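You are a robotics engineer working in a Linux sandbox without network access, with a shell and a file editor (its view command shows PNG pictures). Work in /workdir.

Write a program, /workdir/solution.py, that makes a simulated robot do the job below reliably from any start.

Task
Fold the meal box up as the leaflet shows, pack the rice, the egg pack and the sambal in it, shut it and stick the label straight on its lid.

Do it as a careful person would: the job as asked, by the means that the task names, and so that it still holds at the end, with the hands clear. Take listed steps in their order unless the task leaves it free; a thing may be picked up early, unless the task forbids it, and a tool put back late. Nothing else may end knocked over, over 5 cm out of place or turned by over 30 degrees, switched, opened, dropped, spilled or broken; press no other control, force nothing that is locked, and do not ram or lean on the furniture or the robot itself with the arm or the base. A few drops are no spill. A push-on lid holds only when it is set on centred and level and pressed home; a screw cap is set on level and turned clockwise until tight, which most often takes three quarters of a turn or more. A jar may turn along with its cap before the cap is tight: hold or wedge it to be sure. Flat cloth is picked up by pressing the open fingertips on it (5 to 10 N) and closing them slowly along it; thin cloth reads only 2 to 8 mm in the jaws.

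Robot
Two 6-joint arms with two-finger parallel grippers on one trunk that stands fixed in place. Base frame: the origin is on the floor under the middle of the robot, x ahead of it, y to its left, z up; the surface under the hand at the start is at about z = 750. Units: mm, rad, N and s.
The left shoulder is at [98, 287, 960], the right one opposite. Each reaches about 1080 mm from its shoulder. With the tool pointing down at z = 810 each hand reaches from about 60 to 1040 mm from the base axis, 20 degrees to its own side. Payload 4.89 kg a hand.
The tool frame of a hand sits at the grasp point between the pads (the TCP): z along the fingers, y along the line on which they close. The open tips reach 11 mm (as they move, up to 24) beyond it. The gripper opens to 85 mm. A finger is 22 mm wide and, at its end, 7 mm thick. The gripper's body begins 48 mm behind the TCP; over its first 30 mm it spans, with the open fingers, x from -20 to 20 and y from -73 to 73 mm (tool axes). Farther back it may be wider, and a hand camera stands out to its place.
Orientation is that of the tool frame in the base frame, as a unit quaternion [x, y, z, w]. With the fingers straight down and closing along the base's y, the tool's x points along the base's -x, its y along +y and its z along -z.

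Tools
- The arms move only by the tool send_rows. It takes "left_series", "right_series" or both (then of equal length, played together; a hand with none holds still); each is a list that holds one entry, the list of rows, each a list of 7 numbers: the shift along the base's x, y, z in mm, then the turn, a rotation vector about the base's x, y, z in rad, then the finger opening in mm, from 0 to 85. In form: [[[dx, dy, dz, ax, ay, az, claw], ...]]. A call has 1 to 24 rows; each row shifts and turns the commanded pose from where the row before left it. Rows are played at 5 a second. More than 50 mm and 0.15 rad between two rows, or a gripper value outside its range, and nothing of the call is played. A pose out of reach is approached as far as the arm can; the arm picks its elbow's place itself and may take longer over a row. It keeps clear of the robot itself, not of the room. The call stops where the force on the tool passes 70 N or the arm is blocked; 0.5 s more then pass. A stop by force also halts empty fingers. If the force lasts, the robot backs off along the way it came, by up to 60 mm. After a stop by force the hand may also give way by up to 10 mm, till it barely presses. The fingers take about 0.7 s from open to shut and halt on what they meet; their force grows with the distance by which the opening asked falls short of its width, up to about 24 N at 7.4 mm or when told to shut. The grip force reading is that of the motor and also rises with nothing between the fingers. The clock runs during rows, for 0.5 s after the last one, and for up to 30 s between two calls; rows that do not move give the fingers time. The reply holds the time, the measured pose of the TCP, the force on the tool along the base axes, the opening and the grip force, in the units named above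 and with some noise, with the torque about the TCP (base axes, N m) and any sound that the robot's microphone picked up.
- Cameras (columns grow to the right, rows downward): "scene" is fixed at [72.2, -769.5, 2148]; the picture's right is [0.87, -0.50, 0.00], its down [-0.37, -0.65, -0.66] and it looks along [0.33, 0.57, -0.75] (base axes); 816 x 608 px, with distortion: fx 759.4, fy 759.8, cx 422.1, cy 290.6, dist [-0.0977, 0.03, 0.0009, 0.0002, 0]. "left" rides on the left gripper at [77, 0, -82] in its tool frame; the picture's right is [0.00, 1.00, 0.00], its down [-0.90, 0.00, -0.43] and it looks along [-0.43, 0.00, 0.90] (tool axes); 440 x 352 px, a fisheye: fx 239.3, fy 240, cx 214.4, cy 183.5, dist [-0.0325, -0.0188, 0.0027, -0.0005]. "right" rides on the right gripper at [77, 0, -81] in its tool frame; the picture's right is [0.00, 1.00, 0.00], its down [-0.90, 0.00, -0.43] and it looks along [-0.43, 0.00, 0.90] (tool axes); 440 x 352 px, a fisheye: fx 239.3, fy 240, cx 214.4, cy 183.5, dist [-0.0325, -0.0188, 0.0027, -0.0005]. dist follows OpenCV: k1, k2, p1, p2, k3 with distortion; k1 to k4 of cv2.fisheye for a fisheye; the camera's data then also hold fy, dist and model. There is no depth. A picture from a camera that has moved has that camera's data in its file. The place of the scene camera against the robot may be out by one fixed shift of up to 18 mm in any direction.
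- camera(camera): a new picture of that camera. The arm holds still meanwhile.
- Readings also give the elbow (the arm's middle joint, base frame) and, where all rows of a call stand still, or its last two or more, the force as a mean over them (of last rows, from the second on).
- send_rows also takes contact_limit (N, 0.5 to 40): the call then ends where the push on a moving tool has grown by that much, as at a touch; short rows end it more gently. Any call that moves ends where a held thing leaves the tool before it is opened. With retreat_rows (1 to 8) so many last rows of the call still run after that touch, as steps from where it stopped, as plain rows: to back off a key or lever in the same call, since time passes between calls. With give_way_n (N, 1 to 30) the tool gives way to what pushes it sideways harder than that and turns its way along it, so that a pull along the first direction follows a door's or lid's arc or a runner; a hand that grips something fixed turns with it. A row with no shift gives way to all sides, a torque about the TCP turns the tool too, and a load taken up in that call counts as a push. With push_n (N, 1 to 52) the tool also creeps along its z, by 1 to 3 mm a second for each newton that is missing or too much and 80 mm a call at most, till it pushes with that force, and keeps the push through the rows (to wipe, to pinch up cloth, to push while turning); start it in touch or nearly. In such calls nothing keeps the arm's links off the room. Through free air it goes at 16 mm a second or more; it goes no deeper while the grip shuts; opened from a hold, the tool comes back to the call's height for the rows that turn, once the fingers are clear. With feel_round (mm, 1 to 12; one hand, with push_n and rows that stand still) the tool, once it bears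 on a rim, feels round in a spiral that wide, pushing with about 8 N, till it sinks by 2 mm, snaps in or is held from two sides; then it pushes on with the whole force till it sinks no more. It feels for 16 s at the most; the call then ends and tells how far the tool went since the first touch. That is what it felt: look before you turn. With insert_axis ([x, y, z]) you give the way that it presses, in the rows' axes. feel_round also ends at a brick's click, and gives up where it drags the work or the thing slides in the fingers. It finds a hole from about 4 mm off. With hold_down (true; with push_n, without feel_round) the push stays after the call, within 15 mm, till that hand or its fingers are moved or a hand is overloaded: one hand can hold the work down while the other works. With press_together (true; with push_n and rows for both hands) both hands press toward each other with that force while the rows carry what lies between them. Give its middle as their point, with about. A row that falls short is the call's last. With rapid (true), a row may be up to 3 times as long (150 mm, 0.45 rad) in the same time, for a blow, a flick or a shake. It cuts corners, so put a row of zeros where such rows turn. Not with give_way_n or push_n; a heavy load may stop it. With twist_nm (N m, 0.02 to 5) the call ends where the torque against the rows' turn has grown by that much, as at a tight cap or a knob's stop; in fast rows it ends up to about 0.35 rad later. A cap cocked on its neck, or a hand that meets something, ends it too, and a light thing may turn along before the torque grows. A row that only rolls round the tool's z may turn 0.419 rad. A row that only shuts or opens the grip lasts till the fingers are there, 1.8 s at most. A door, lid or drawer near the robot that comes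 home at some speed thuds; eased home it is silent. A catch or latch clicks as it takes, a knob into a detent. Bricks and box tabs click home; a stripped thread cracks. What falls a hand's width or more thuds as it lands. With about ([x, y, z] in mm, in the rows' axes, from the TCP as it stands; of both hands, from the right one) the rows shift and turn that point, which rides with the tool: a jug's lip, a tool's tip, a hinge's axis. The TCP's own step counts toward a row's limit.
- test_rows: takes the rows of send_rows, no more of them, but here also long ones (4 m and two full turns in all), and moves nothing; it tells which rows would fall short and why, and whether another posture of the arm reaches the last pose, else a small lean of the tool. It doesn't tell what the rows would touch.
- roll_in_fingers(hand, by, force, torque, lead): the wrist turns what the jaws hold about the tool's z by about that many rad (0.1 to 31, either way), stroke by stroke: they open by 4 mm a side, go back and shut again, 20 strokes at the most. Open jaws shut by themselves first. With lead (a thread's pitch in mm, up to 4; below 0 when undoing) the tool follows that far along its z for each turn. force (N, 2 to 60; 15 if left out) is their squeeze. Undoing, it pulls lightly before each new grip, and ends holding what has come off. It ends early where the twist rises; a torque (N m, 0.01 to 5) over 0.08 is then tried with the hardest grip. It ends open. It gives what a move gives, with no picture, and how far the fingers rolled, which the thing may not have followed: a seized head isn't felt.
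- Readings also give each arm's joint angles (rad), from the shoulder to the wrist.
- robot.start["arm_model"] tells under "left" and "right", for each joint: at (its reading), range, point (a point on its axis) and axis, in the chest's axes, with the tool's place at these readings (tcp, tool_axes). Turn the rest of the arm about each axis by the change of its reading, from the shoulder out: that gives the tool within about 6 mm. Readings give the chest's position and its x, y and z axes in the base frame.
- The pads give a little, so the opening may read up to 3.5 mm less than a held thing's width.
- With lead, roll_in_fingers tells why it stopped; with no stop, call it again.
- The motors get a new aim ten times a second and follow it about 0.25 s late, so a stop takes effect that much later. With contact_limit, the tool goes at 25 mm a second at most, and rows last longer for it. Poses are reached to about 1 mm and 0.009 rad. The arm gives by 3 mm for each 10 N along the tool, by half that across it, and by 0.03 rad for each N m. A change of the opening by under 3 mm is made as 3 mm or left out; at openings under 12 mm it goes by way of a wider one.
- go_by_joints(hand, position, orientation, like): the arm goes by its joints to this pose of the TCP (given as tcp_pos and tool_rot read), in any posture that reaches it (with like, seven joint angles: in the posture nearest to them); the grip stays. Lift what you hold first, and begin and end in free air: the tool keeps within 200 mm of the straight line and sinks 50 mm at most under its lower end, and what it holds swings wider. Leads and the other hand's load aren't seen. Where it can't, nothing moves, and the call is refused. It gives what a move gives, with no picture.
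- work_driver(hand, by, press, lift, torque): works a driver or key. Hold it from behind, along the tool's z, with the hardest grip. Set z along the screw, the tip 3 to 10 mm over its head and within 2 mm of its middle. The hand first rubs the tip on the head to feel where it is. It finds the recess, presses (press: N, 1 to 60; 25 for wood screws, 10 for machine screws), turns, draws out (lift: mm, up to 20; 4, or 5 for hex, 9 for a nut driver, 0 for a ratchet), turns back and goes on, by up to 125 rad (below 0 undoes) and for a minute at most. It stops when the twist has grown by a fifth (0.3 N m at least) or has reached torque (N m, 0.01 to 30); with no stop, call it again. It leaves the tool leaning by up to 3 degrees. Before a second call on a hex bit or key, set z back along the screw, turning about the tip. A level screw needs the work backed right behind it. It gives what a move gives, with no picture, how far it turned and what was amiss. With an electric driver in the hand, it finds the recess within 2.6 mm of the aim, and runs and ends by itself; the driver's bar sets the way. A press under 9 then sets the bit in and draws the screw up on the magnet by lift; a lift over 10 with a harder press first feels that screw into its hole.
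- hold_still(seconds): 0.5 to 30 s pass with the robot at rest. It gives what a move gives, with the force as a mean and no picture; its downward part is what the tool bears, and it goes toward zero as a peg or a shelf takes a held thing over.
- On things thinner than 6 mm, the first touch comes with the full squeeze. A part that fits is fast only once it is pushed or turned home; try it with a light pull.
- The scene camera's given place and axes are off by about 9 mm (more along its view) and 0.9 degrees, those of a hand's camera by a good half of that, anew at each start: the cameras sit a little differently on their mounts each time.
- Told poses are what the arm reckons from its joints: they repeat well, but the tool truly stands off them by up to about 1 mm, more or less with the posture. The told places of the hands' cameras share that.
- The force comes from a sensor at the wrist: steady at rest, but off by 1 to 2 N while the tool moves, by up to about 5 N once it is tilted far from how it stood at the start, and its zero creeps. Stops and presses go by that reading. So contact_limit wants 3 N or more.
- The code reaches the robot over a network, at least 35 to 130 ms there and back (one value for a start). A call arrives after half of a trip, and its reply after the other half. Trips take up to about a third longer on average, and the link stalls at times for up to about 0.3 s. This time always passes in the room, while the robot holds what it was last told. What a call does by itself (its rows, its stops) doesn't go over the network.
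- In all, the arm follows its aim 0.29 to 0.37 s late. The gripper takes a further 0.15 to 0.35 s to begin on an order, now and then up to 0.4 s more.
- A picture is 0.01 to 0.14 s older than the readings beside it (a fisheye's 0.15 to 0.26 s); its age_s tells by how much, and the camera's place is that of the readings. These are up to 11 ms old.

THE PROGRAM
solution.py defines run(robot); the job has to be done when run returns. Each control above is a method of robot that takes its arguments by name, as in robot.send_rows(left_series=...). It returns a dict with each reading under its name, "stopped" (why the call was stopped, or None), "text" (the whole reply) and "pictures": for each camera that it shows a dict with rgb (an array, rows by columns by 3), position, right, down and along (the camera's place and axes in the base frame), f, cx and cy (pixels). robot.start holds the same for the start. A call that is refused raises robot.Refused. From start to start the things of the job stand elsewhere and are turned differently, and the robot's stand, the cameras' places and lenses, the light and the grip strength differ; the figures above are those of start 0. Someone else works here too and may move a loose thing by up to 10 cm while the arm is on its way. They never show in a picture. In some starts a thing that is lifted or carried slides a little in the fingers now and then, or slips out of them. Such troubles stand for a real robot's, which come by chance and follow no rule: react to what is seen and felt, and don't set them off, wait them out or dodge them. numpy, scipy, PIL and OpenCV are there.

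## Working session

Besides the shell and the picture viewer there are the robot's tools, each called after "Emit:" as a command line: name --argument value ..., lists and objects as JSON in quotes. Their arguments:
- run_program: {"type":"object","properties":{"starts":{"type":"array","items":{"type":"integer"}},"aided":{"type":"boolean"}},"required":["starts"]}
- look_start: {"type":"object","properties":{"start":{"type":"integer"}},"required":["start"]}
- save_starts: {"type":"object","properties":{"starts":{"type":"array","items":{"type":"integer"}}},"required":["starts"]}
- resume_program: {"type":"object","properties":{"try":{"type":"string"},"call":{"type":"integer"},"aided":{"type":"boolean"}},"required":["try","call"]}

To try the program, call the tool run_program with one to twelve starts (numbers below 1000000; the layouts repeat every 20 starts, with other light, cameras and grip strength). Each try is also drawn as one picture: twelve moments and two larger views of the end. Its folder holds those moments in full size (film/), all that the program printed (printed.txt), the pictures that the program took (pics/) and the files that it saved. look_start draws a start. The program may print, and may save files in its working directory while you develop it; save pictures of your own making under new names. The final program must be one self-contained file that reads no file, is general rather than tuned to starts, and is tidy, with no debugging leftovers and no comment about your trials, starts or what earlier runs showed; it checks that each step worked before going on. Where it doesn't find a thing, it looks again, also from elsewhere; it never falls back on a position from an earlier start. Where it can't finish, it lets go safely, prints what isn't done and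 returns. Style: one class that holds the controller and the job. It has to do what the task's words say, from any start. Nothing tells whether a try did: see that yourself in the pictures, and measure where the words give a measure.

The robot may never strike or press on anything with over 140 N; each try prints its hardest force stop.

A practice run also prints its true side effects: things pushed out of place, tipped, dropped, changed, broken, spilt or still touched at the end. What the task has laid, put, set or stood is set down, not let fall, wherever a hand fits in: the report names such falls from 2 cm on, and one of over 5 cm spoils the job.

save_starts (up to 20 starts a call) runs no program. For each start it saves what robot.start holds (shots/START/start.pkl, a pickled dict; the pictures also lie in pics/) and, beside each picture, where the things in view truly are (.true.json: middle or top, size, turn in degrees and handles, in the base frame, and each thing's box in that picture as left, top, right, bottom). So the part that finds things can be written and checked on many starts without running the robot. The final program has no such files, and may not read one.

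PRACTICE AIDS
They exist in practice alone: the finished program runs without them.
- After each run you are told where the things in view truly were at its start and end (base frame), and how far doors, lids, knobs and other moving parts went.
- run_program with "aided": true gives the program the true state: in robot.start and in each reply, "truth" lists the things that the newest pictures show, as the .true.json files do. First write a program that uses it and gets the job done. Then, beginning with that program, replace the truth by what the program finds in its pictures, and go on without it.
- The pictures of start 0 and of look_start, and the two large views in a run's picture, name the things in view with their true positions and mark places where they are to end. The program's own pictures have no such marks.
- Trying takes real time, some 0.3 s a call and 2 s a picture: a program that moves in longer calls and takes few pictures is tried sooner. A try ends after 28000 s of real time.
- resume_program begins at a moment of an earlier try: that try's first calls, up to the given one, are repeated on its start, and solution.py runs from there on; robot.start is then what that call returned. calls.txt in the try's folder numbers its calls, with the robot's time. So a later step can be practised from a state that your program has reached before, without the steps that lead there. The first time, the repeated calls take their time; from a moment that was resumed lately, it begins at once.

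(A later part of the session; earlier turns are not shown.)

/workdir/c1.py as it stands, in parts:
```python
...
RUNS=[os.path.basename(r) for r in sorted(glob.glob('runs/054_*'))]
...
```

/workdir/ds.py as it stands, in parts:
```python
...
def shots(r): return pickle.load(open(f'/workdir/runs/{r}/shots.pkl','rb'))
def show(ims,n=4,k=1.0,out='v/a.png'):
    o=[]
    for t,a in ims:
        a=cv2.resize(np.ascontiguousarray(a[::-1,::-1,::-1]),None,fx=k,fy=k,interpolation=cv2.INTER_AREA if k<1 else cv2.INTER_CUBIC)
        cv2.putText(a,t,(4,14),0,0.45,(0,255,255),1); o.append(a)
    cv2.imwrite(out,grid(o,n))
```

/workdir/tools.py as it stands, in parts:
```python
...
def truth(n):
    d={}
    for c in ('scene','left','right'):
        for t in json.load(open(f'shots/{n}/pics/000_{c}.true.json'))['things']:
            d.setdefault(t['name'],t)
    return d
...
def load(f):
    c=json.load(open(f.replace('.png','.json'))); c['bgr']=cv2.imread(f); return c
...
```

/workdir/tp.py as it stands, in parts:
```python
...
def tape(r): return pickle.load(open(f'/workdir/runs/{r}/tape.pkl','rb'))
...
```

```bash
cd /workdir && for r in runs/054_*; do echo $r; awk '/^at rice/{p=1} /^tuck held/{if(p)exit} p' $r/log.txt | grep -v '^at ' | sed -E 's/\|l \[[^]]*\] F\[[^]]*\]//' | cut -c1-170; done 2>&1 | head -150
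```

```text
runs/054_start0
gripped #226 t=362.1  w48 | 
placed #230 t=367.7  w48 | rice[13.8 50.6 22. ] y0 t22
packed #232 t=372.1  w85 | rice[13.8 52.5 13. ] y0 t0
gripped #243 t=381.6  w48 | egg [197.2 289.3 19. ] y13 t0
placed #247 t=387.2  w48 | egg [19.3 -49.7 23. ] y0 t22
packed #249 t=391.8  w85 | egg [19.2 -51.7 13. ] y-1 t0
gripped #260 t=401.3  w47 | samb[180. 367.9 18. ] y13 t0
placed #264 t=406.9  w47 | egg [21.1 -53.8 13. ] y1 t0 samb[-29.4 -12. 13. ] y0 t0
packed #266 t=411.2  w85 | samb[-29.4 -12. 12. ] y0 t0
runs/054_start1
gripped #222 t=364.4  w48 | 
placed #226 t=371.1  w48 | rice[14.6 50.7 23. ] y-0 t22
packed #228 t=375.5  w85 | rice[14.2 52.7 13. ] y1 t0
gripped #239 t=386.2  w48 | 
placed #243 t=393.1  w48 | egg [20.5 -48. 22. ] y-0 t22
packed #245 t=397.5  w85 | egg [20.9 -49.9 13. ] y-0 t0
gripped #256 t=408.0  w47 | samb[165.8 383.7 18. ] y-84 t0
placed #260 t=414.8  w47 | egg [21.3 -51.9 13. ] y2 t0 samb[-27.7 -9.5 14. ] y-1 t0
packed #262 t=419.2  w85 | rice[14.8 54.8 13. ] y-1 t0 samb[-27.7 -9.5 12. ] y-1 t0
runs/054_start11
gripped #256 t=396.4  w48 | rice[16. 328. 18.] y50 t0
placed #260 t=402.4  w48 | rice[15. 51. 22.] y0 t22
packed #262 t=406.6  w85 | rice[15. 54. 13.] y0 t0
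gripped #273 t=416.8  w48 | egg [-50. 383. 18.] y50 t0
placed #277 t=422.8  w48 | egg [19. -50. 23.] y0 t22
packed #279 t=427.1  w85 | egg [19. -52. 13.] y0 t0
gripped #290 t=436.4  w47 | samb[-112. 434. 18.] y50 t0
placed #294 t=442.1  w47 | egg [20. -53. 13.] y1 t0 samb[-30. -11. 13.] y0 t0
packed #296 t=446.5  w85 | samb[-30. -11. 12.] y1 t0
runs/054_start13
gripped #255 t=378.8  w48 | box[0. 0. 59.] yaw0 tilt74
placed #259 t=385.1  w48 | Lout=48 Lfe=89 Ltop=31 Lin=72 Rout=62 box[53.8 -78.2 60. ] yaw3 tilt82 rice[12.3 49.5 22. ] y-1 t22 labe[144.6 -272.1 77. ] y-114 t0
packed #261 t=389.2  w85 | Rin=71 box[53.8 -78.2 60. ] yaw3 tilt82 rice[12.2 52.5 10. ] y-2 t0
gripped #272 t=398.8  w48 | box[0. 0. 60.] yaw0 tilt82 egg [150.6 432.4 18. ] y-93 t0
     >> ['stopped in row 8 (left hand): the force on the tool passed its limit at 94 N (the readings are from after the stop); the commanded pose is now the measured one'
placed #276 t=404.7  w79 | F=92 Rfe=89 Lfe=90 Rout=64 B=89 Rbe=87 Lbe=86 box[9.7 -18.2 61. ] yaw0 tilt89 egg [1.4 -37. 133. ] y7 t30 labe[88.3 -212.6 75. ] y-118 t0
     >> ['heard: thud', 'stopped in row 3 (left hand): the force on the tool passed its limit at 72 N (the readings are from after the stop); the commanded pose is now th
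     >> ['stopped in row 6 (left hand): the force on the tool passed its limit at 85 N (the readings are from after the stop); the commanded pose is now the measured one'
packed #278 t=408.2  w54 | Rout=62 box[14.6 -21.3 61. ] yaw2 tilt90 egg [-176.9 6.1 10. ] y-177 t0
gripped #289 t=417.9  w47 | box[-1.3 13.1 61. ] yaw-1 tilt89 samb[231.4 440.5 18. ] y-94 t0
placed #293 t=424.5  w47 |r [-26. -128.9 230.7] F[-0.3 0.2 0.9] w85 | F=92 Rbe=86 Rfe=88 box[0. 0. 61.] yaw0 tilt89 samb[-28.4 -12. 20. ] y-1 t1
packed #295 t=429.4  w85 | F=87 Rfe=86 box[0. 1. 61.] yaw0 tilt89 samb[-28.4 -12. 9. ] y-1 t0
runs/054_start14
gripped #222 t=356.6  w48 | 
placed #226 t=362.0  w48 | rice[14. 51. 22.] y0 t22
packed #228 t=366.3  w85 | rice[15. 52. 13.] y-1 t0
gripped #239 t=375.8  w48 | 
placed #243 t=381.6  w48 | egg [20. -48. 23.] y0 t22
packed #245 t=385.9  w85 | egg [20. -50. 13.] y0 t0
gripped #256 t=395.6  w47 | samb[177. 520. 18.] y-7 t0
placed #260 t=401.6  w47 | egg [21. -52. 13.] y2 t0 samb[-28. -10. 14.] y0 t0
packed #262 t=405.9  w85 | rice[15. 54. 13.] y-3 t0 samb[-28. -10. 12.] y0 t0
runs/054_start16
gripped #226 t=358.8  w48 | rice[87.8 375.4 18. ] y118 t0
placed #230 t=364.8  w48 | B=68 Lout=47 Lin=78 Ltop=12 rice[14. 50.4 22. ] y180 t22
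packed #232 t=369.2  w85 | box[0. 0. 0.] yaw-1 tilt0 rice[14.8 51.6 13. ] y179 t0
gripped #243 t=378.9  w48 | 
placed #247 t=385.1  w48 | egg [18.6 -50. 22. ] y180 t22
packed #249 t=389.5  w85 | egg [19.1 -51.9 13. ] y181 t0
gripped #260 t=399.0  w47 | samb[-63.4 295.4 18. ] y119 t0
placed #264 t=405.1  w47 | egg [19.6 -53.9 13. ] y182 t0 samb[-29.1 -11.4 14. ] y180 t0
packed #266 t=409.2  w85 | rice[14.3 54.1 13. ] y179 t0 samb[-29.1 -11.4 12. ] y180 t0
runs/054_start18
gripped #256 t=411.7  w48 | rice[197.2 404.4 18. ] y109 t0
placed #260 t=418.1  w48 | Lfe=1 rice[13.8 51.5 22. ] y-180 t22
packed #262 t=422.7  w85 | rice[13.8 52.5 13. ] y-180 t0
gripped #273 t=433.4  w48 | egg [118.2 377.1 18. ] y109 t0
placed #277 t=440.1  w48 | Rout=44 egg [20.3 -49.7 23. ] y-180 t22
packed #279 t=444.5  w85 | Rin=88 Rout=43 egg [20.2 -50.7 13. ] y-181 t0
gripped #290 t=454.7  w47 | samb[41.3 350.8 18. ] y109 t0
placed #294 t=461.2  w47 | egg [21.2 -52.8 13. ] y-180 t0 samb[-28.4 -11. 14. ] y-180 t0
packed #296 t=465.7  w85 | rice[14.9 54.5 13. ] y-181 t0 samb[-28.4 -10. 12. ] y-180 t0
runs/054_start19
gripped #233 t=357.0  w48 | 
placed #237 t=363.4  w48 | rice[14. 50. 22.] y-180 t22
packed #239 t=367.5  w85 | rice[14. 52. 13.] y-179 t0
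gripped #250 t=377.3  w48 | 
placed #254 t=383.9  w48 | egg [19. -51. 22.] y-180 t22
packed #256 t=388.1  w85 | egg [19. -53. 13.] y-180 t0
gripped #267 t=397.4  w47 | samb[30. 300. 18.] y96 t0
placed #271 t=403.8  w47 | egg [20. -54. 13.] y-178 t0 samb[-30. -12. 13.] y-180 t0
packed #273 t=408.0  w85 | rice[14. 54. 13.] y179 t0 samb[-29. -11. 12.] y-180 t0
runs/054_start3
gripped #242 t=368.8  w0 | 
placed #246 t=373.6  w0 | 
packed #248 t=378.5  w85 | box[-6.2 22.2 0. ] yaw-3 tilt0
gripped #259 t=387.9  w0 | 
placed #263 t=394.6  w0 | 
packed #265 t=399.1  w85 | Rtop=87 Rin=92 box[-2.7 18.2 0. ] yaw-4 tilt0
gripped #276 t=409.3  w0 | 
placed #280 t=416.1  w0 | 
packed #282 t=420.3  w85 | box[-4.1 13.5 1. ] yaw-4 tilt0
runs/054_start6
gripped #257 t=401.4  w48 | 
placed #261 t=407.1  w48 | rice[14.2 50.7 22. ] y0 t22
packed #263 t=411.6  w85 | rice[14.4 52.9 13. ] y-1 t0
gripped #274 t=421.4  w48 | 
placed #278 t=427.4  w48 | egg [19.9 -49.6 22. ] y0 t22
packed #280 t=431.7  w85 | egg [19.7 -51.8 13. ] y0 t0
gripped #291 t=441.7  w47 | samb[325.7 336.2 17. ] y-42 t0
placed #295 t=447.9  w47 | egg [20.1 -53.2 13. ] y1 t0 samb[-29.3 -10.8 13. ] y0 t0
packed #297 t=452.3  w85 | rice[14.4 52.9 13. ] y-2 t0 samb[-29.3 -10.8 12. ] y0 t0
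runs/054_start7
gripped #249 t=391.2  w48 |r [-9.7 -237.7 228.8] F[-0.2 1.1 -0.6] w85 | rice[40.2 406.1 18. ] y174 t0
placed #253 t=396.8  w48 | rice[15.4 51.9 21. ] y180 t22
packed #255 t=401.6  w85 | rice[15.4 51.9 13. ] y180 t0
gripped #266 t=415.3  w29 | egg [23.6 339.7 18. ] y177 t0 samb[22.5 240.7 17. ] y174 t0
placed #270 t=420.7  w17 | egg [22.6 339.6 18. ] y177 t0
packed #272 t=425.5  w85 | 
gripped #283 t=435.0  w47 | samb[22.1 242.7 18. ] y174 t0
placed #287 t=440.0  w47 | samb[-28.7 -9.7 13. ] y179 t0
packed #289 t=444.6  w85 | rice[16. 54. 13.] y178 t0 samb[-28.7 -9.7 12. ] y179 t0
runs/054_start9
gripped #228 t=362.3  w48 | box[0. 0. 1.] yaw0 tilt1 rice[-184.6 298.6 18. ] y-62 t0
placed #232 t=368.4  w48 | B=62 Lbe=-15 rice[14.5 50.1 22. ] y0 t22
packed #234 t=372.8  w85 | rice[14.7 52.1 14. ] y0 t0
gripped #245 t=382.3  w48 | 
placed #249 t=388.4  w48 | rice[15.7 52. 14. ] y0 t0 egg [20.6 -49.6 22. ] y0 t22
packed #251 t=392.6  w85 | egg [20.5 -51.6 14. ] y1 t0
gripped #262 t=402.4  w47 | samb[-39.9 375.7 17. ] y-62 t0
placed #266 t=408.3  w47 | egg [21.3 -53.6 14. ] y3 t0 samb[-27.8 -11.1 14. ] y0 t0
packed #268 t=412.4  w85 | rice[14.8 54.1 14. ] y-2 t0 samb[-27.8 -11.1 13. ] y0 t0
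```

```bash
cd /workdir && grep -n -A4 '^packed' runs/054_start7/log.txt | head -12 | cut -c1-300; echo; grep -n -B3 -A3 '^at rice' runs/054_start3/log.txt | cut -c1-300; python - <<'E'
import pickle,numpy as np
np.set_printoptions(precision=1,suppress=True,linewidth=200)
for r,a,b in (('054_start7',255,268),('054_start3',232,243)):
    T=pickle.load(open(f'runs/{r}/tape.pkl','rb'))
    for i in range(a,b):
        n,k,s=T[i]
        print(i,n,s.get('clock'),s.get('left_tcp_pos'),s.get('left_tool_rot'),s.get('left_force'),s.get('left_gripper_width'),[(t['name'],t['centre'],t['yaw']) for t in s.get('truth',[]) if t['name'] in('rice','egg pack','sambal')], [l for l in s.get('text','').split('\n') if 'reach' in l or 'stopped in' in l])
E
```

```text
84:packed #255 t=401.6 |l [-39.9 0.3 190.2] F[-0.2 0.3 0.5] w85 | rice[15.4 51.9 13. ] y180 t0
85-at egg pack #265 t=409.3 |l [30.8 322.3 19.8] F[0.1 2. 5.5] w70 | egg [26.9 338.4 18. ] y163 t0
86-gripped #266 t=415.3 |l [32.2 321.7 13.6] F[0.6 0.6 4.8] w29 | egg [23.6 339.7 18. ] y177 t0 samb[22.5 240.7 17. ] y174 t0
87-placed #270 t=420.7 |l [20.9 -50.6 16.7] F[-0. -0.3 1.7] w17 | egg [22.6 339.6 18. ] y177 t0
88:packed #272 t=425.5 |l [-39.4 1.1 190.6] F[-0.3 0.3 0.6] w85 | 
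89-at sambal #282 t=432.8 |l [23.4 241.7 19.2] F[-0.2 0.3 1.1] w65 | 
90-gripped #283 t=435.0 |l [23.4 241.6 13.2] F[0.1 0.3 1.1] w47 | samb[22.1 242.7 18. ] y174 t0
91-placed #287 t=440.0 |l [-28.1 -10.3 8.8] F[0. 0. 0.8] w47 | samb[-28.7 -9.7 13. ] y179 t0
92:packed #289 t=444.6 |l [-39.4 0.4 191.1] F[0.1 0. 0.2] w85 | rice[16. 54. 13.] y178 t0 samb[-28.7 -9.7 12. ] y179 t0
93-tuck held #299 t=457.5 |l [-9. 241.2 231.3] F[0.2 0.1 0.6] w85 |r [65.1 0.7 218.2] F[-0.1 -0.2 8.1] w3 | samb[-28.7 -9.7 13. ] y179 t0
94-wing #303 t=465.2 |l [32.6 57. 135.6] F[0.1 1.9 2.1] w0 | Lwing=151 lid=-1 box[0.2 -1. 1. ] yaw1 tilt0 rice[15. 53.9 13. ] y178 t0 samb[-28.7 -9.7 13. ] y180 t0
95-wing done #306 t=474.6 |l [-9.9 241.3 230.9] F[0.5 -0.3 0.5] w85 | Lwing=86 box[0. 0. 1.] yaw1 tilt0

72-pressed #230 t=355.8 |r [1. -94.1 8. ] F[-3.2 -8. 44.7] w9 | Rin=91 Rtop=89 F=89 Ltop=91 box[1.6 1.6 1. ] yaw0 tilt0
73-opened #231 t=357.6 |r [-0.4 -95. 12.8] F[0.1 -0.1 0.2] w51 | box[1.9 0.6 1. ] yaw0 tilt0
74-rolled #232 t=361.0 |l [-9.5 240.1 229.4] F[-0.6 0.5 0. ] w85 |r [-10.9 -239.6 230.7] F[0.5 -0.5 -0.5] w85 | box[1.9 0.6 1. ] yaw0 tilt0
75:at rice #241 t=367.0 |l [-67.1 266.9 46.7] F[-0.7 0.1 0. ] w68 |r [-12.7 -240.1 230.6] F[0.3 -0.6 -0.7] w85 | 
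76-gripped #242 t=368.8 |l [-68.1 267.8 39.7] F[-0.7 -0.3 0.2] w0 | 
77-placed #246 t=373.6 |l [-6.1 74.6 41. ] F[-0.6 0. 1. ] w0 | 
78-packed #248 t=378.5 |l [-55.6 24.7 218. ] F[-0.2 0.4 0.6] w85 | box[-6.2 22.2 0. ] yaw-3 tilt0
255 send_rows 401.6 [490.9, -46.1, 951.3] [0.097, 0.995, 0.002, 0.0] [-0.1, 0.3, 0.5] 85.2 [('rice', [555.0, -6.0, 763.0], 169.0), ('egg pack', [622.0, 255.0, 768.0], 163.0), ('sambal', [598.0, 179.0, 767.0], 163.0)] []
256 camera None None None None None [('rice', [555.0, -6.0, 763.0], 169.0), ('egg pack', [622.0, 255.0, 768.0], 163.0), ('sambal', [598.0, 179.0, 767.0], 163.0)] []
257 camera None None None None None [('rice', [555.0, -6.0, 763.0], 169.0), ('egg pack', [622.0, 255.0, 768.0], 163.0), ('sambal', [598.0, 179.0, 767.0], 163.0)] []
258 send_rows 403.8 [527.2, 192.0, 951.0] [0.097, 0.995, -0.001, 0.0] [-0.1, -0.3, 0.5] 85.2 [('rice', [555.0, -6.0, 763.0], 169.0), ('egg pack', [622.0, 255.0, 768.0], 163.0), ('sambal', [598.0, 179.0, 767.0], 163.0)] []
259 send_rows 405.1 [622.9, 256.1, 947.9] [0.146, 0.989, 0.0, -0.003] [0.1, -0.3, 0.6] 85.2 [('rice', [555.0, -6.0, 763.0], 169.0), ('egg pack', [622.0, 255.0, 768.0], 163.0), ('sambal', [598.0, 179.0, 767.0], 163.0)] []
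260 camera None None None None None [('rice', [555.0, -6.0, 763.0], 169.0), ('egg pack', [622.0, 255.0, 768.0], 163.0), ('sambal', [598.0, 179.0, 767.0], 163.0)] []
261 camera None None None None None [('rice', [555.0, -6.0, 763.0], 169.0), ('egg pack', [622.0, 255.0, 768.0], 163.0), ('sambal', [598.0, 179.0, 767.0], 163.0)] []
262 send_rows 406.7 [616.7, 257.5, 855.9] [0.148, 0.977, -0.024, 0.155] [0.3, 0.0, 0.8] 66.3 [('rice', [555.0, -6.0, 763.0], 169.0), ('egg pack', [622.0, 255.0, 768.0], 163.0), ('sambal', [598.0, 179.0, 767.0], 163.0)] []
263 camera None None None None None [('rice', [555.0, -6.0, 763.0], 169.0), ('egg pack', [622.0, 255.0, 768.0], 163.0), ('sambal', [598.0, 179.0, 767.0], 163.0)] []
264 camera None None None None None [('rice', [555.0, -6.0, 763.0], 169.0), ('egg pack', [622.0, 255.0, 768.0], 163.0), ('sambal', [598.0, 179.0, 767.0], 163.0)] []
265 send_rows 409.3 [616.5, 258.0, 786.4] [0.148, 0.976, -0.02, 0.156] [0.5, 1.9, 5.5] 70.5 [('rice', [555.0, -6.0, 763.0], 169.0), ('egg pack', [621.0, 273.0, 768.0], 152.0), ('sambal', [598.0, 179.0, 767.0], 163.0)] []
266 send_rows 415.3 [615.8, 257.8, 786.4] [0.148, 0.976, -0.023, 0.157] [0.7, 0.5, 4.8] 29.1 [('rice', [555.0, -6.0, 763.0], 169.0), ('egg pack', [618.0, 275.0, 768.0], 166.0), ('sambal', [598.0, 178.0, 767.0], 163.0)] []
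267 send_rows 417.3 [544.8, 188.8, 898.3] [0.065, 0.968, -0.202, 0.136] [0.6, 0.2, 1.4] 29.1 [('rice', [555.0, -6.0, 763.0], 169.0), ('egg pack', [617.0, 275.0, 768.0], 166.0), ('sambal', [598.0, 178.0, 767.0], 163.0)] []
232 send_rows 361.0 [691.0, 308.0, 990.1] [0.802, 0.583, -0.104, 0.078] [-0.4, 0.7, 0.0] 85.1 [('rice', [561.0, 445.0, 768.0], -101.0), ('egg pack', [645.0, 429.0, 768.0], -101.0), ('sambal', [723.0, 414.0, 767.0], -101.0)] []
233 camera None None None None None [('rice', [561.0, 445.0, 768.0], -101.0), ('egg pack', [645.0, 429.0, 768.0], -101.0), ('sambal', [723.0, 414.0, 767.0], -101.0)] []
234 camera None None None None None [('rice', [561.0, 445.0, 768.0], -101.0), ('egg pack', [645.0, 429.0, 768.0], -101.0), ('sambal', [723.0, 414.0, 767.0], -101.0)] []
235 send_rows 363.4 [647.9, 351.1, 976.2] [0.986, 0.126, -0.088, 0.062] [0.6, 0.4, 0.1] 85.1 [('rice', [561.0, 445.0, 768.0], -101.0), ('egg pack', [645.0, 429.0, 768.0], -101.0), ('sambal', [723.0, 414.0, 767.0], -101.0)] ['left hand out of reach, approached as far as the arm can: row 8 (row 8: joint 6 at its end (1 is at the shoulder); short by 11.0 mm and 0.157 rad)']
236 camera None None None None None [('rice', [561.0, 445.0, 768.0], -101.0), ('egg pack', [645.0, 429.0, 768.0], -101.0), ('sambal', [723.0, 414.0, 767.0], -101.0)] []
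237 camera None None None None None [('rice', [561.0, 445.0, 768.0], -101.0), ('egg pack', [645.0, 429.0, 768.0], -101.0), ('sambal', [723.0, 414.0, 767.0], -101.0)] []
238 send_rows 364.8 [647.2, 345.0, 883.7] [0.986, 0.138, -0.039, -0.086] [0.1, 0.5, -0.2] 68.5 [('rice', [561.0, 445.0, 768.0], -101.0), ('egg pack', [645.0, 429.0, 768.0], -101.0), ('sambal', [723.0, 414.0, 767.0], -101.0)] []
239 camera None None None None None [('rice', [561.0, 445.0, 768.0], -101.0), ('egg pack', [645.0, 429.0, 768.0], -101.0), ('sambal', [723.0, 414.0, 767.0], -101.0)] []
240 camera None None None None None [('rice', [561.0, 445.0, 768.0], -101.0), ('egg pack', [645.0, 429.0, 768.0], -101.0), ('sambal', [723.0, 414.0, 767.0], -101.0)] []
241 send_rows 367.0 [647.4, 345.9, 813.3] [0.986, 0.138, -0.039, -0.086] [-0.6, 0.3, 0.0] 68.5 [('rice', [561.0, 445.0, 768.0], -101.0), ('egg pack', [645.0, 429.0, 768.0], -101.0), ('sambal', [723.0, 414.0, 767.0], -101.0)] []
242 send_rows 368.8 [647.4, 345.9, 813.3] [0.986, 0.138, -0.039, -0.086] [-0.8, -0.1, 0.2] 0.0 [('rice', [561.0, 445.0, 768.0], -101.0), ('egg pack', [645.0, 429.0, 768.0], -101.0), ('sambal', [723.0, 414.0, 767.0], -101.0)] []
```

```bash
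cd /workdir && cat > c9.py <<'E'
from c2 import *
allr=dict(zip(RUNS,pickle.load(open('/tmp/cal.pkl','rb'))))
ims=[]
for r,k,j in (('1',2,-2),('7',2,-2),('3',1,-2),('14',2,-2),('14',2,-1),('14',2,1),('19',2,1),('11',0,-2)):
    S=shots('054_start'+r); G=[i for i,s in enumerate(S) if s['tag']=='gripped']
    ims.append((f'{r} {k} {j}',S[G[k]+j]['pics']['left']['rgb']))
ims.append(('11 s0',shots('054_start11')[0]['pics']['left']['rgb']))
ims.append(('11 s4',shots('054_start11')[4]['pics']['right']['rgb']))
ims.append(('19 s4',shots('054_start19')[4]['pics']['right']['rgb']))
ims.append(('19 s5',shots('054_start19')[5]['pics']['right']['rgb']))
show(ims,4)
import tools
for n in range(20):
    T=tools.truth(n); print(n,[ (T[k]['centre'][:2]) for k in('rice','egg pack','sambal','label')],T['rice']['yaw'],T['label']['yaw'],sorted(set(T)-set(SH)))
E
python c9.py
```

```text
0 [[712.0, 333.0], [690.0, 415.0], [670.0, 493.0], [673.0, -202.0]] 15.0 -94.0 ['egg pack', 'label', 'meal board', 'meal box', 'meal box inside', 'rice', 'sambal']
1 [[581.0, 323.0], [666.0, 315.0], [745.0, 307.0], [609.0, -349.0]] -95.0 -59.0 ['egg pack', 'label', 'label feeder', 'meal board', 'meal box', 'meal box inside', 'rice', 'sambal']
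2 [[637.0, 352.0], [720.0, 335.0], [799.0, 318.0], [625.0, -317.0]] -102.0 -110.0 ['egg pack', 'label', 'meal board', 'meal box', 'meal box inside', 'rice', 'sambal']
3 [[561.0, 445.0], [645.0, 429.0], [723.0, 414.0], [739.0, -235.0]] -101.0 -75.0 ['egg pack', 'label', 'meal board', 'meal box', 'meal box inside', 'rice', 'sambal']
4 [[567.0, 423.0], [650.0, 401.0], [727.0, 381.0], [629.0, -336.0]] -104.0 -57.0 ['egg pack', 'label', 'label feeder', 'meal board', 'meal box', 'meal box inside', 'rice', 'sambal']
5 [[791.0, 365.0], [712.0, 396.0], [637.0, 425.0], [692.0, -321.0]] 69.0 -104.0 ['egg pack', 'label', 'label feeder', 'meal board', 'meal box', 'meal box inside', 'rice', 'sambal']
6 [[573.0, 299.0], [590.0, 382.0], [607.0, 460.0], [501.0, -329.0]] -12.0 -92.0 ['egg pack', 'label', 'meal board', 'meal box', 'meal box inside', 'rice', 'sambal']
7 [[647.0, 336.0], [622.0, 255.0], [598.0, 179.0], [530.0, -462.0]] 163.0 -79.0 ['egg pack', 'label', 'label feeder', 'meal board', 'meal box', 'meal box inside', 'meal box leaflet', 'rice', 'sambal']
8 [[590.0, 389.0], [669.0, 359.0], [744.0, 330.0], [596.0, -317.0]] -111.0 -68.0 ['egg pack', 'label', 'label feeder', 'meal box', 'meal box inside', 'rice', 'sambal']
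9 [[478.0, 290.0], [550.0, 335.0], [618.0, 377.0], [641.0, -390.0]] -58.0 -103.0 ['egg pack', 'label', 'label feeder', 'meal board', 'meal box', 'meal box inside', 'rice', 'sambal']
10 [[543.0, 419.0], [626.0, 405.0], [705.0, 391.0], [631.0, -290.0]] -100.0 -96.0 ['egg pack', 'label', 'meal box', 'meal box inside', 'rice', 'sambal']
11 [[556.0, 254.0], [492.0, 311.0], [432.0, 364.0], [624.0, -431.0]] 48.0 -84.0 ['egg pack', 'label', 'label feeder', 'meal board', 'meal box', 'meal box inside', 'rice', 'sambal']
12 [[653.0, 402.0], [571.0, 424.0], [494.0, 445.0], [678.0, -277.0]] 75.0 -104.0 ['egg pack', 'label', 'meal box', 'meal box inside', 'rice', 'sambal']
13 [[576.0, 403.0], [661.0, 401.0], [741.0, 399.0], [600.0, -230.0]] -91.0 -116.0 ['egg pack', 'label', 'meal board', 'meal box', 'meal box inside', 'rice', 'sambal']
14 [[682.0, 287.0], [692.0, 371.0], [702.0, 450.0], [680.0, -339.0]] -7.0 -69.0 ['egg pack', 'label', 'label feeder', 'meal board', 'meal box', 'meal box inside', 'meal box leaflet', 'rice', 'sambal']
15 [[755.0, 400.0], [671.0, 415.0], [593.0, 429.0], [631.0, -329.0]] 80.0 -74.0 ['egg pack', 'label', 'label feeder', 'meal board', 'meal box', 'meal box inside', 'rice', 'sambal']
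16 [[686.0, 296.0], [604.0, 273.0], [527.0, 252.0], [622.0, -443.0]] 105.0 -91.0 ['egg pack', 'label', 'meal board', 'meal box', 'meal box inside', 'rice', 'sambal']
17 [[709.0, 490.0], [643.0, 437.0], [580.0, 387.0], [613.0, -328.0]] 129.0 -105.0 ['egg pack', 'label', 'meal board', 'meal box', 'meal box inside', 'rice', 'sambal']
18 [[749.0, 355.0], [670.0, 325.0], [595.0, 296.0], [636.0, -407.0]] 111.0 -90.0 ['egg pack', 'label', 'meal board', 'meal box', 'meal box inside', 'rice', 'sambal']
19 [[730.0, 308.0], [645.0, 298.0], [566.0, 289.0], [548.0, -435.0]] 96.0 -88.0 ['egg pack', 'label', 'meal board', 'meal box', 'meal box inside', 'rice', 'sambal']
```

View /workdir/v/a.png

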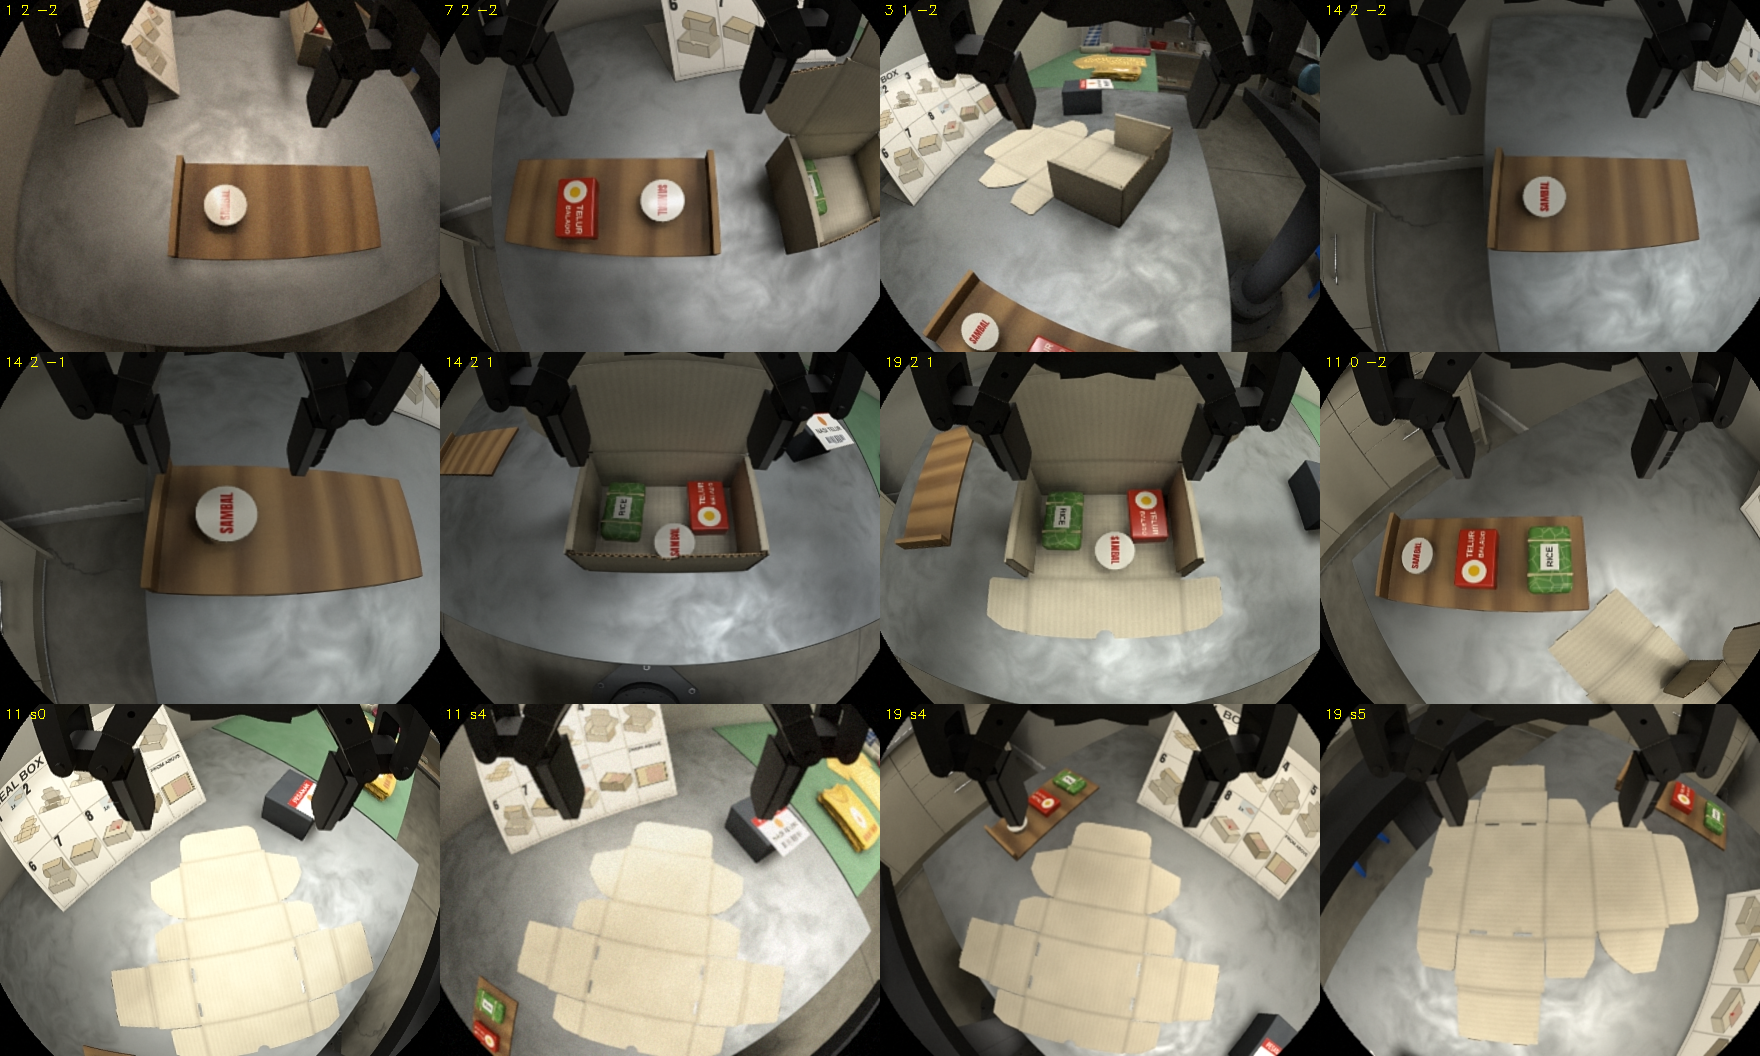

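```bash
cd /workdir && cat > c9.py <<'E'
from c2 import *
allr=dict(zip(RUNS,pickle.load(open('/tmp/cal.pkl','rb'))))
ims=[]
for r in RUNS:
    S=shots(r); L=[i for i,s in enumerate(S) if s['tag']=='lid shut']
    print(r,[(S[i]['truth']['label']['centre'],S[i]['truth']['label']['yaw']) for i in [0]+L if 'label' in S[i]['truth']])
for r in ('1','14'):
    S=shots('054_start'+r); L=[i for i,s in enumerate(S) if s['tag']=='lid shut']
    for i in range(L[1],len(S)):
        for c in (('right',) if i<=L[-1] else ('left','right')):
            if i==len(S)-1 and c=='right': continue
            ims.append((f'{r} {i} {S[i]["tag"]} {c}',S[i]['pics'][c]['rgb']))
show(ims,4)
E
python c9.py
```

```text
054_start0 [([673.0, -202.0, 825.0], -94.0), ([673.0, -202.0, 825.0], -94.0), ([673.0, -202.0, 825.0], -94.0), ([673.0, -202.0, 825.0], -94.0), ([673.0, -202.0, 825.0], -94.0)]
054_start1 [([609.0, -349.0, 825.0], -59.0), ([609.0, -349.0, 825.0], -59.0), ([609.0, -349.0, 825.0], -59.0), ([609.0, -349.0, 825.0], -59.0), ([609.0, -349.0, 825.0], -59.0)]
054_start11 [([624.0, -431.0, 825.0], -84.0), ([624.0, -431.0, 825.0], -84.0), ([624.0, -431.0, 825.0], -84.0), ([624.0, -431.0, 825.0], -84.0), ([624.0, -431.0, 825.0], -84.0)]
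054_start13 [([600.0, -230.0, 825.0], -116.0), ([609.0, -245.0, 825.0], -117.0), ([609.0, -245.0, 825.0], -117.0), ([609.0, -245.0, 825.0], -117.0), ([609.0, -245.0, 825.0], -117.0)]
054_start14 [([680.0, -339.0, 825.0], -69.0), ([680.0, -339.0, 825.0], -69.0), ([680.0, -339.0, 825.0], -69.0), ([680.0, -339.0, 825.0], -69.0), ([680.0, -339.0, 825.0], -69.0)]
054_start16 [([622.0, -443.0, 825.0], -91.0), ([622.0, -443.0, 825.0], -91.0), ([622.0, -443.0, 825.0], -91.0), ([622.0, -443.0, 825.0], -91.0), ([622.0, -443.0, 825.0], -91.0)]
054_start18 [([636.0, -407.0, 825.0], -90.0), ([636.0, -407.0, 825.0], -90.0), ([636.0, -407.0, 825.0], -90.0), ([636.0, -407.0, 825.0], -90.0), ([636.0, -407.0, 825.0], -90.0)]
054_start19 [([548.0, -435.0, 825.0], -88.0), ([548.0, -435.0, 825.0], -88.0), ([548.0, -435.0, 825.0], -88.0), ([548.0, -435.0, 825.0], -88.0), ([548.0, -435.0, 825.0], -88.0)]
054_start3 [([739.0, -235.0, 825.0], -75.0), ([739.0, -235.0, 825.0], -75.0), ([739.0, -235.0, 825.0], -75.0), ([739.0, -235.0, 825.0], -75.0), ([739.0, -235.0, 825.0], -75.0)]
054_start6 [([501.0, -329.0, 825.0], -92.0), ([501.0, -329.0, 825.0], -92.0), ([501.0, -329.0, 825.0], -92.0), ([501.0, -329.0, 825.0], -92.0), ([501.0, -329.0, 825.0], -92.0)]
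054_start7 [([530.0, -462.0, 825.0], -79.0), ([530.0, -462.0, 825.0], -79.0), ([530.0, -462.0, 825.0], -79.0), ([530.0, -462.0, 825.0], -79.0), ([530.0, -462.0, 825.0], -79.0)]
054_start9 [([641.0, -390.0, 825.0], -103.0), ([641.0, -391.0, 825.0], -103.0), ([641.0, -391.0, 825.0], -103.0), ([641.0, -391.0, 825.0], -103.0), ([641.0, -391.0, 825.0], -103.0)]
```

View /workdir/v/a.png

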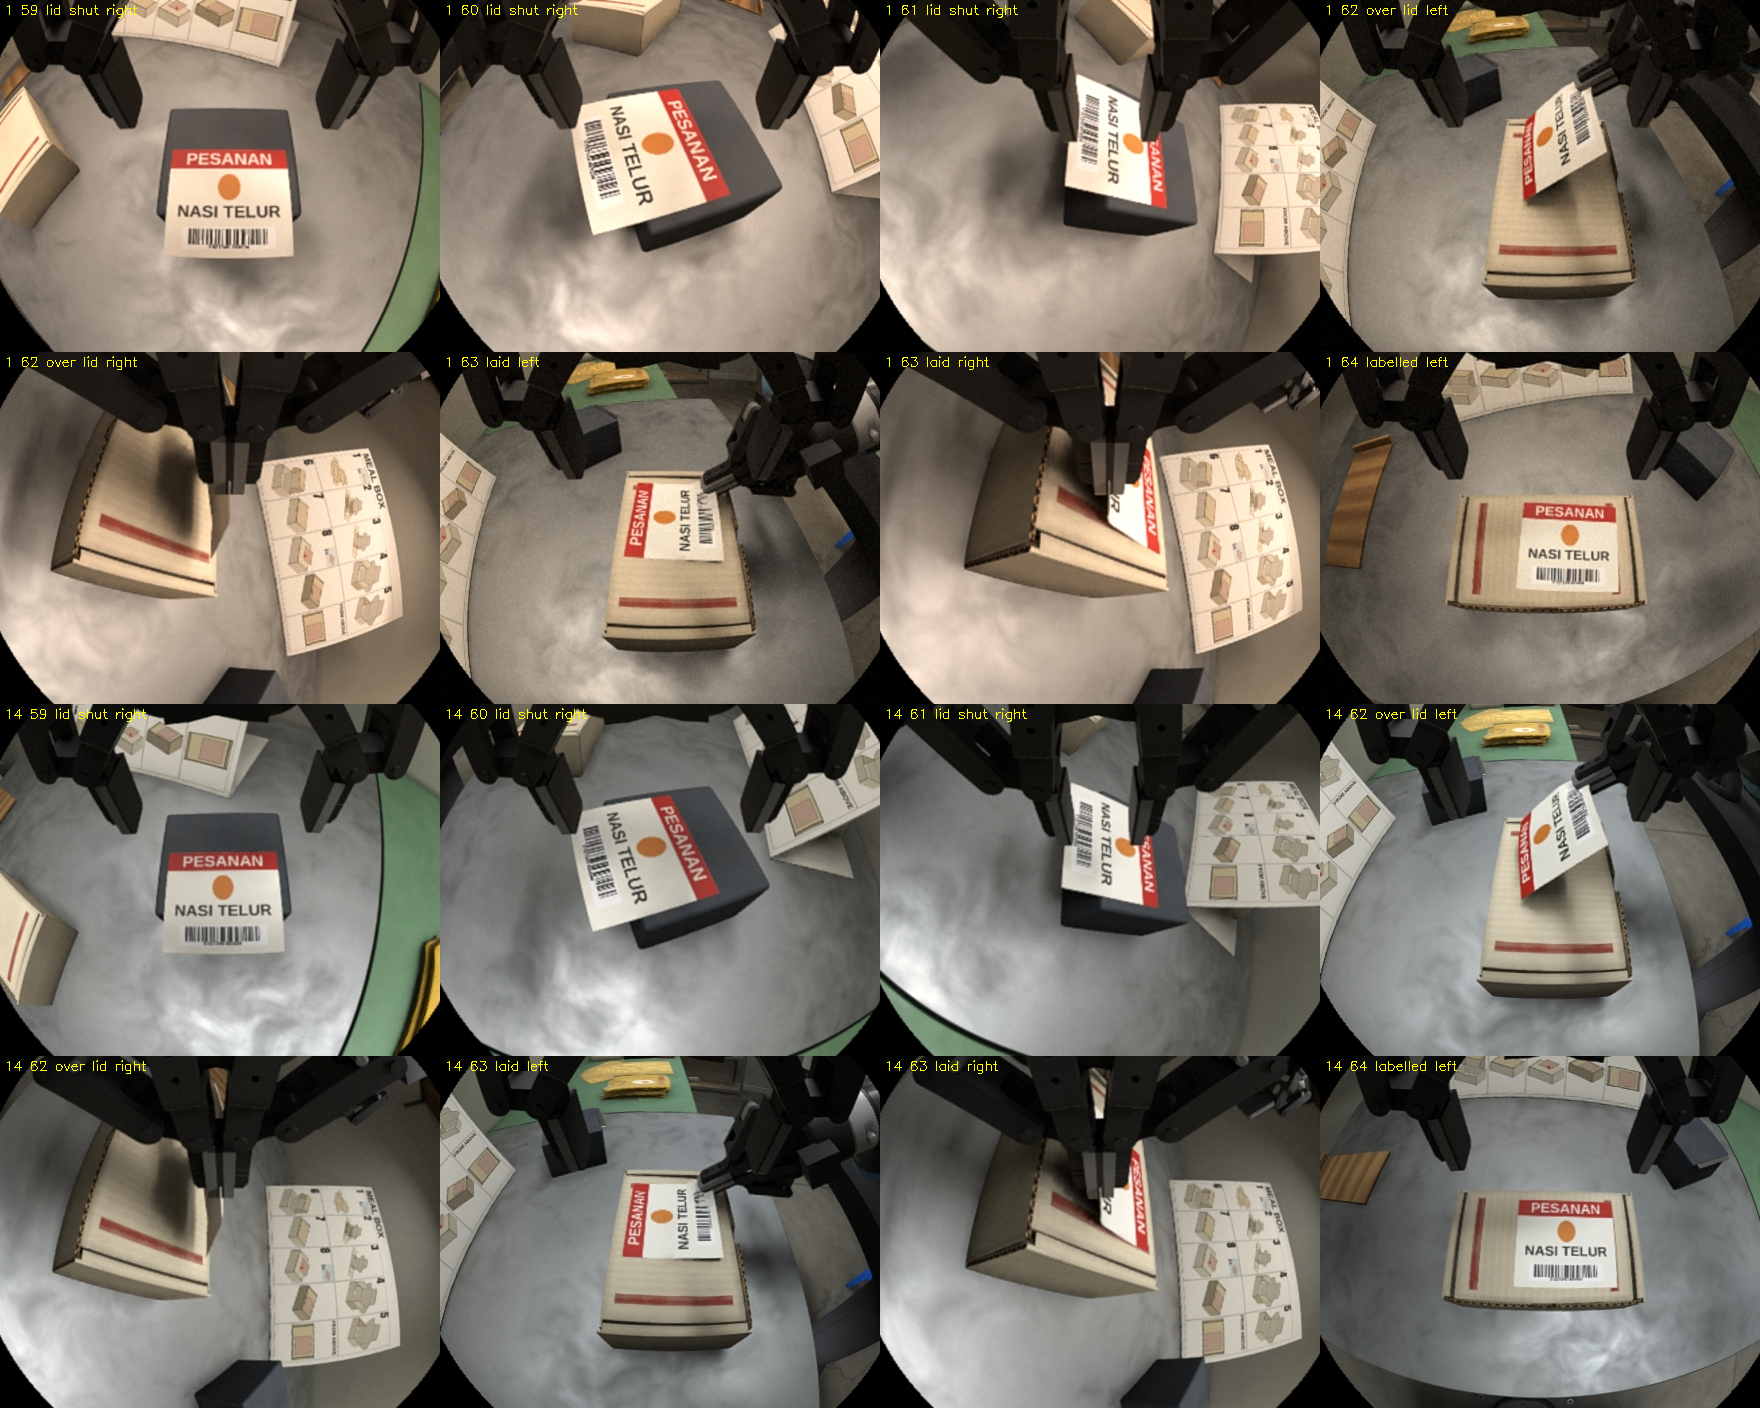

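```bash
cd /workdir && python - <<'E'
import tools,json
T=tools.truth(1)
for k in ('label','label feeder','meal box inside','meal board','meal box'): print(T.get(k))
print(tools.truth(14)['meal box leaflet'])
E
cat > c9.py <<'E'
from c2 import *
ims=[]
for r in RUNS:
    S=shots(r); L=[i for i,s in enumerate(S) if s['tag']=='over lid']
    ims.append((r[9:],S[L[0]]['pics']['right']['rgb'][:250,:200]))
show(ims,6,1.5)
E
python c9.py
```

```text
{'name': 'label', 'centre': [609.0, -349.0, 825.0], 'size': [100.0, 92.0, 0.0], 'yaw': -59.0, 'tilt': 0, 'foot_top_z': [824.0, 826.0], 'box': [568, 192, 639, 247]}
{'name': 'label feeder', 'centre': [640.0, -330.0, 787.0], 'size': [120.0, 118.0, 75.0], 'yaw': -59.0, 'tilt': 0, 'foot_top_z': [750.0, 825.0], 'box': [537, 189, 629, 255]}
{'name': 'meal box inside', 'top': [429.0, -20.0, 753.0], 'size': [152.0, 94.0], 'yaw': -104.0}
{'name': 'meal board', 'centre': [671.0, 314.0, 765.0], 'size': [120.0, 270.0, 30.0], 'yaw': -95.0, 'tilt': 0, 'foot_top_z': [750.0, 780.0], 'box': [211, 209, 286, 359]}
{'name': 'meal box', 'centre': [425.0, -20.0, 751.0], 'size': [196.0, 121.0, 3.0], 'yaw': -104.0, 'tilt': 0, 'foot_top_z': [750.0, 753.0], 'box': [401, 330, 514, 400]}
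{'name': 'meal box leaflet', 'centre': [962.0, -79.0, 883.0], 'size': [420.0, 193.0, 265.0], 'yaw': -94.0, 'tilt': 0, 'foot_top_z': [750.0, 1015.0], 'box': [364, -6, 632, 165]}
```

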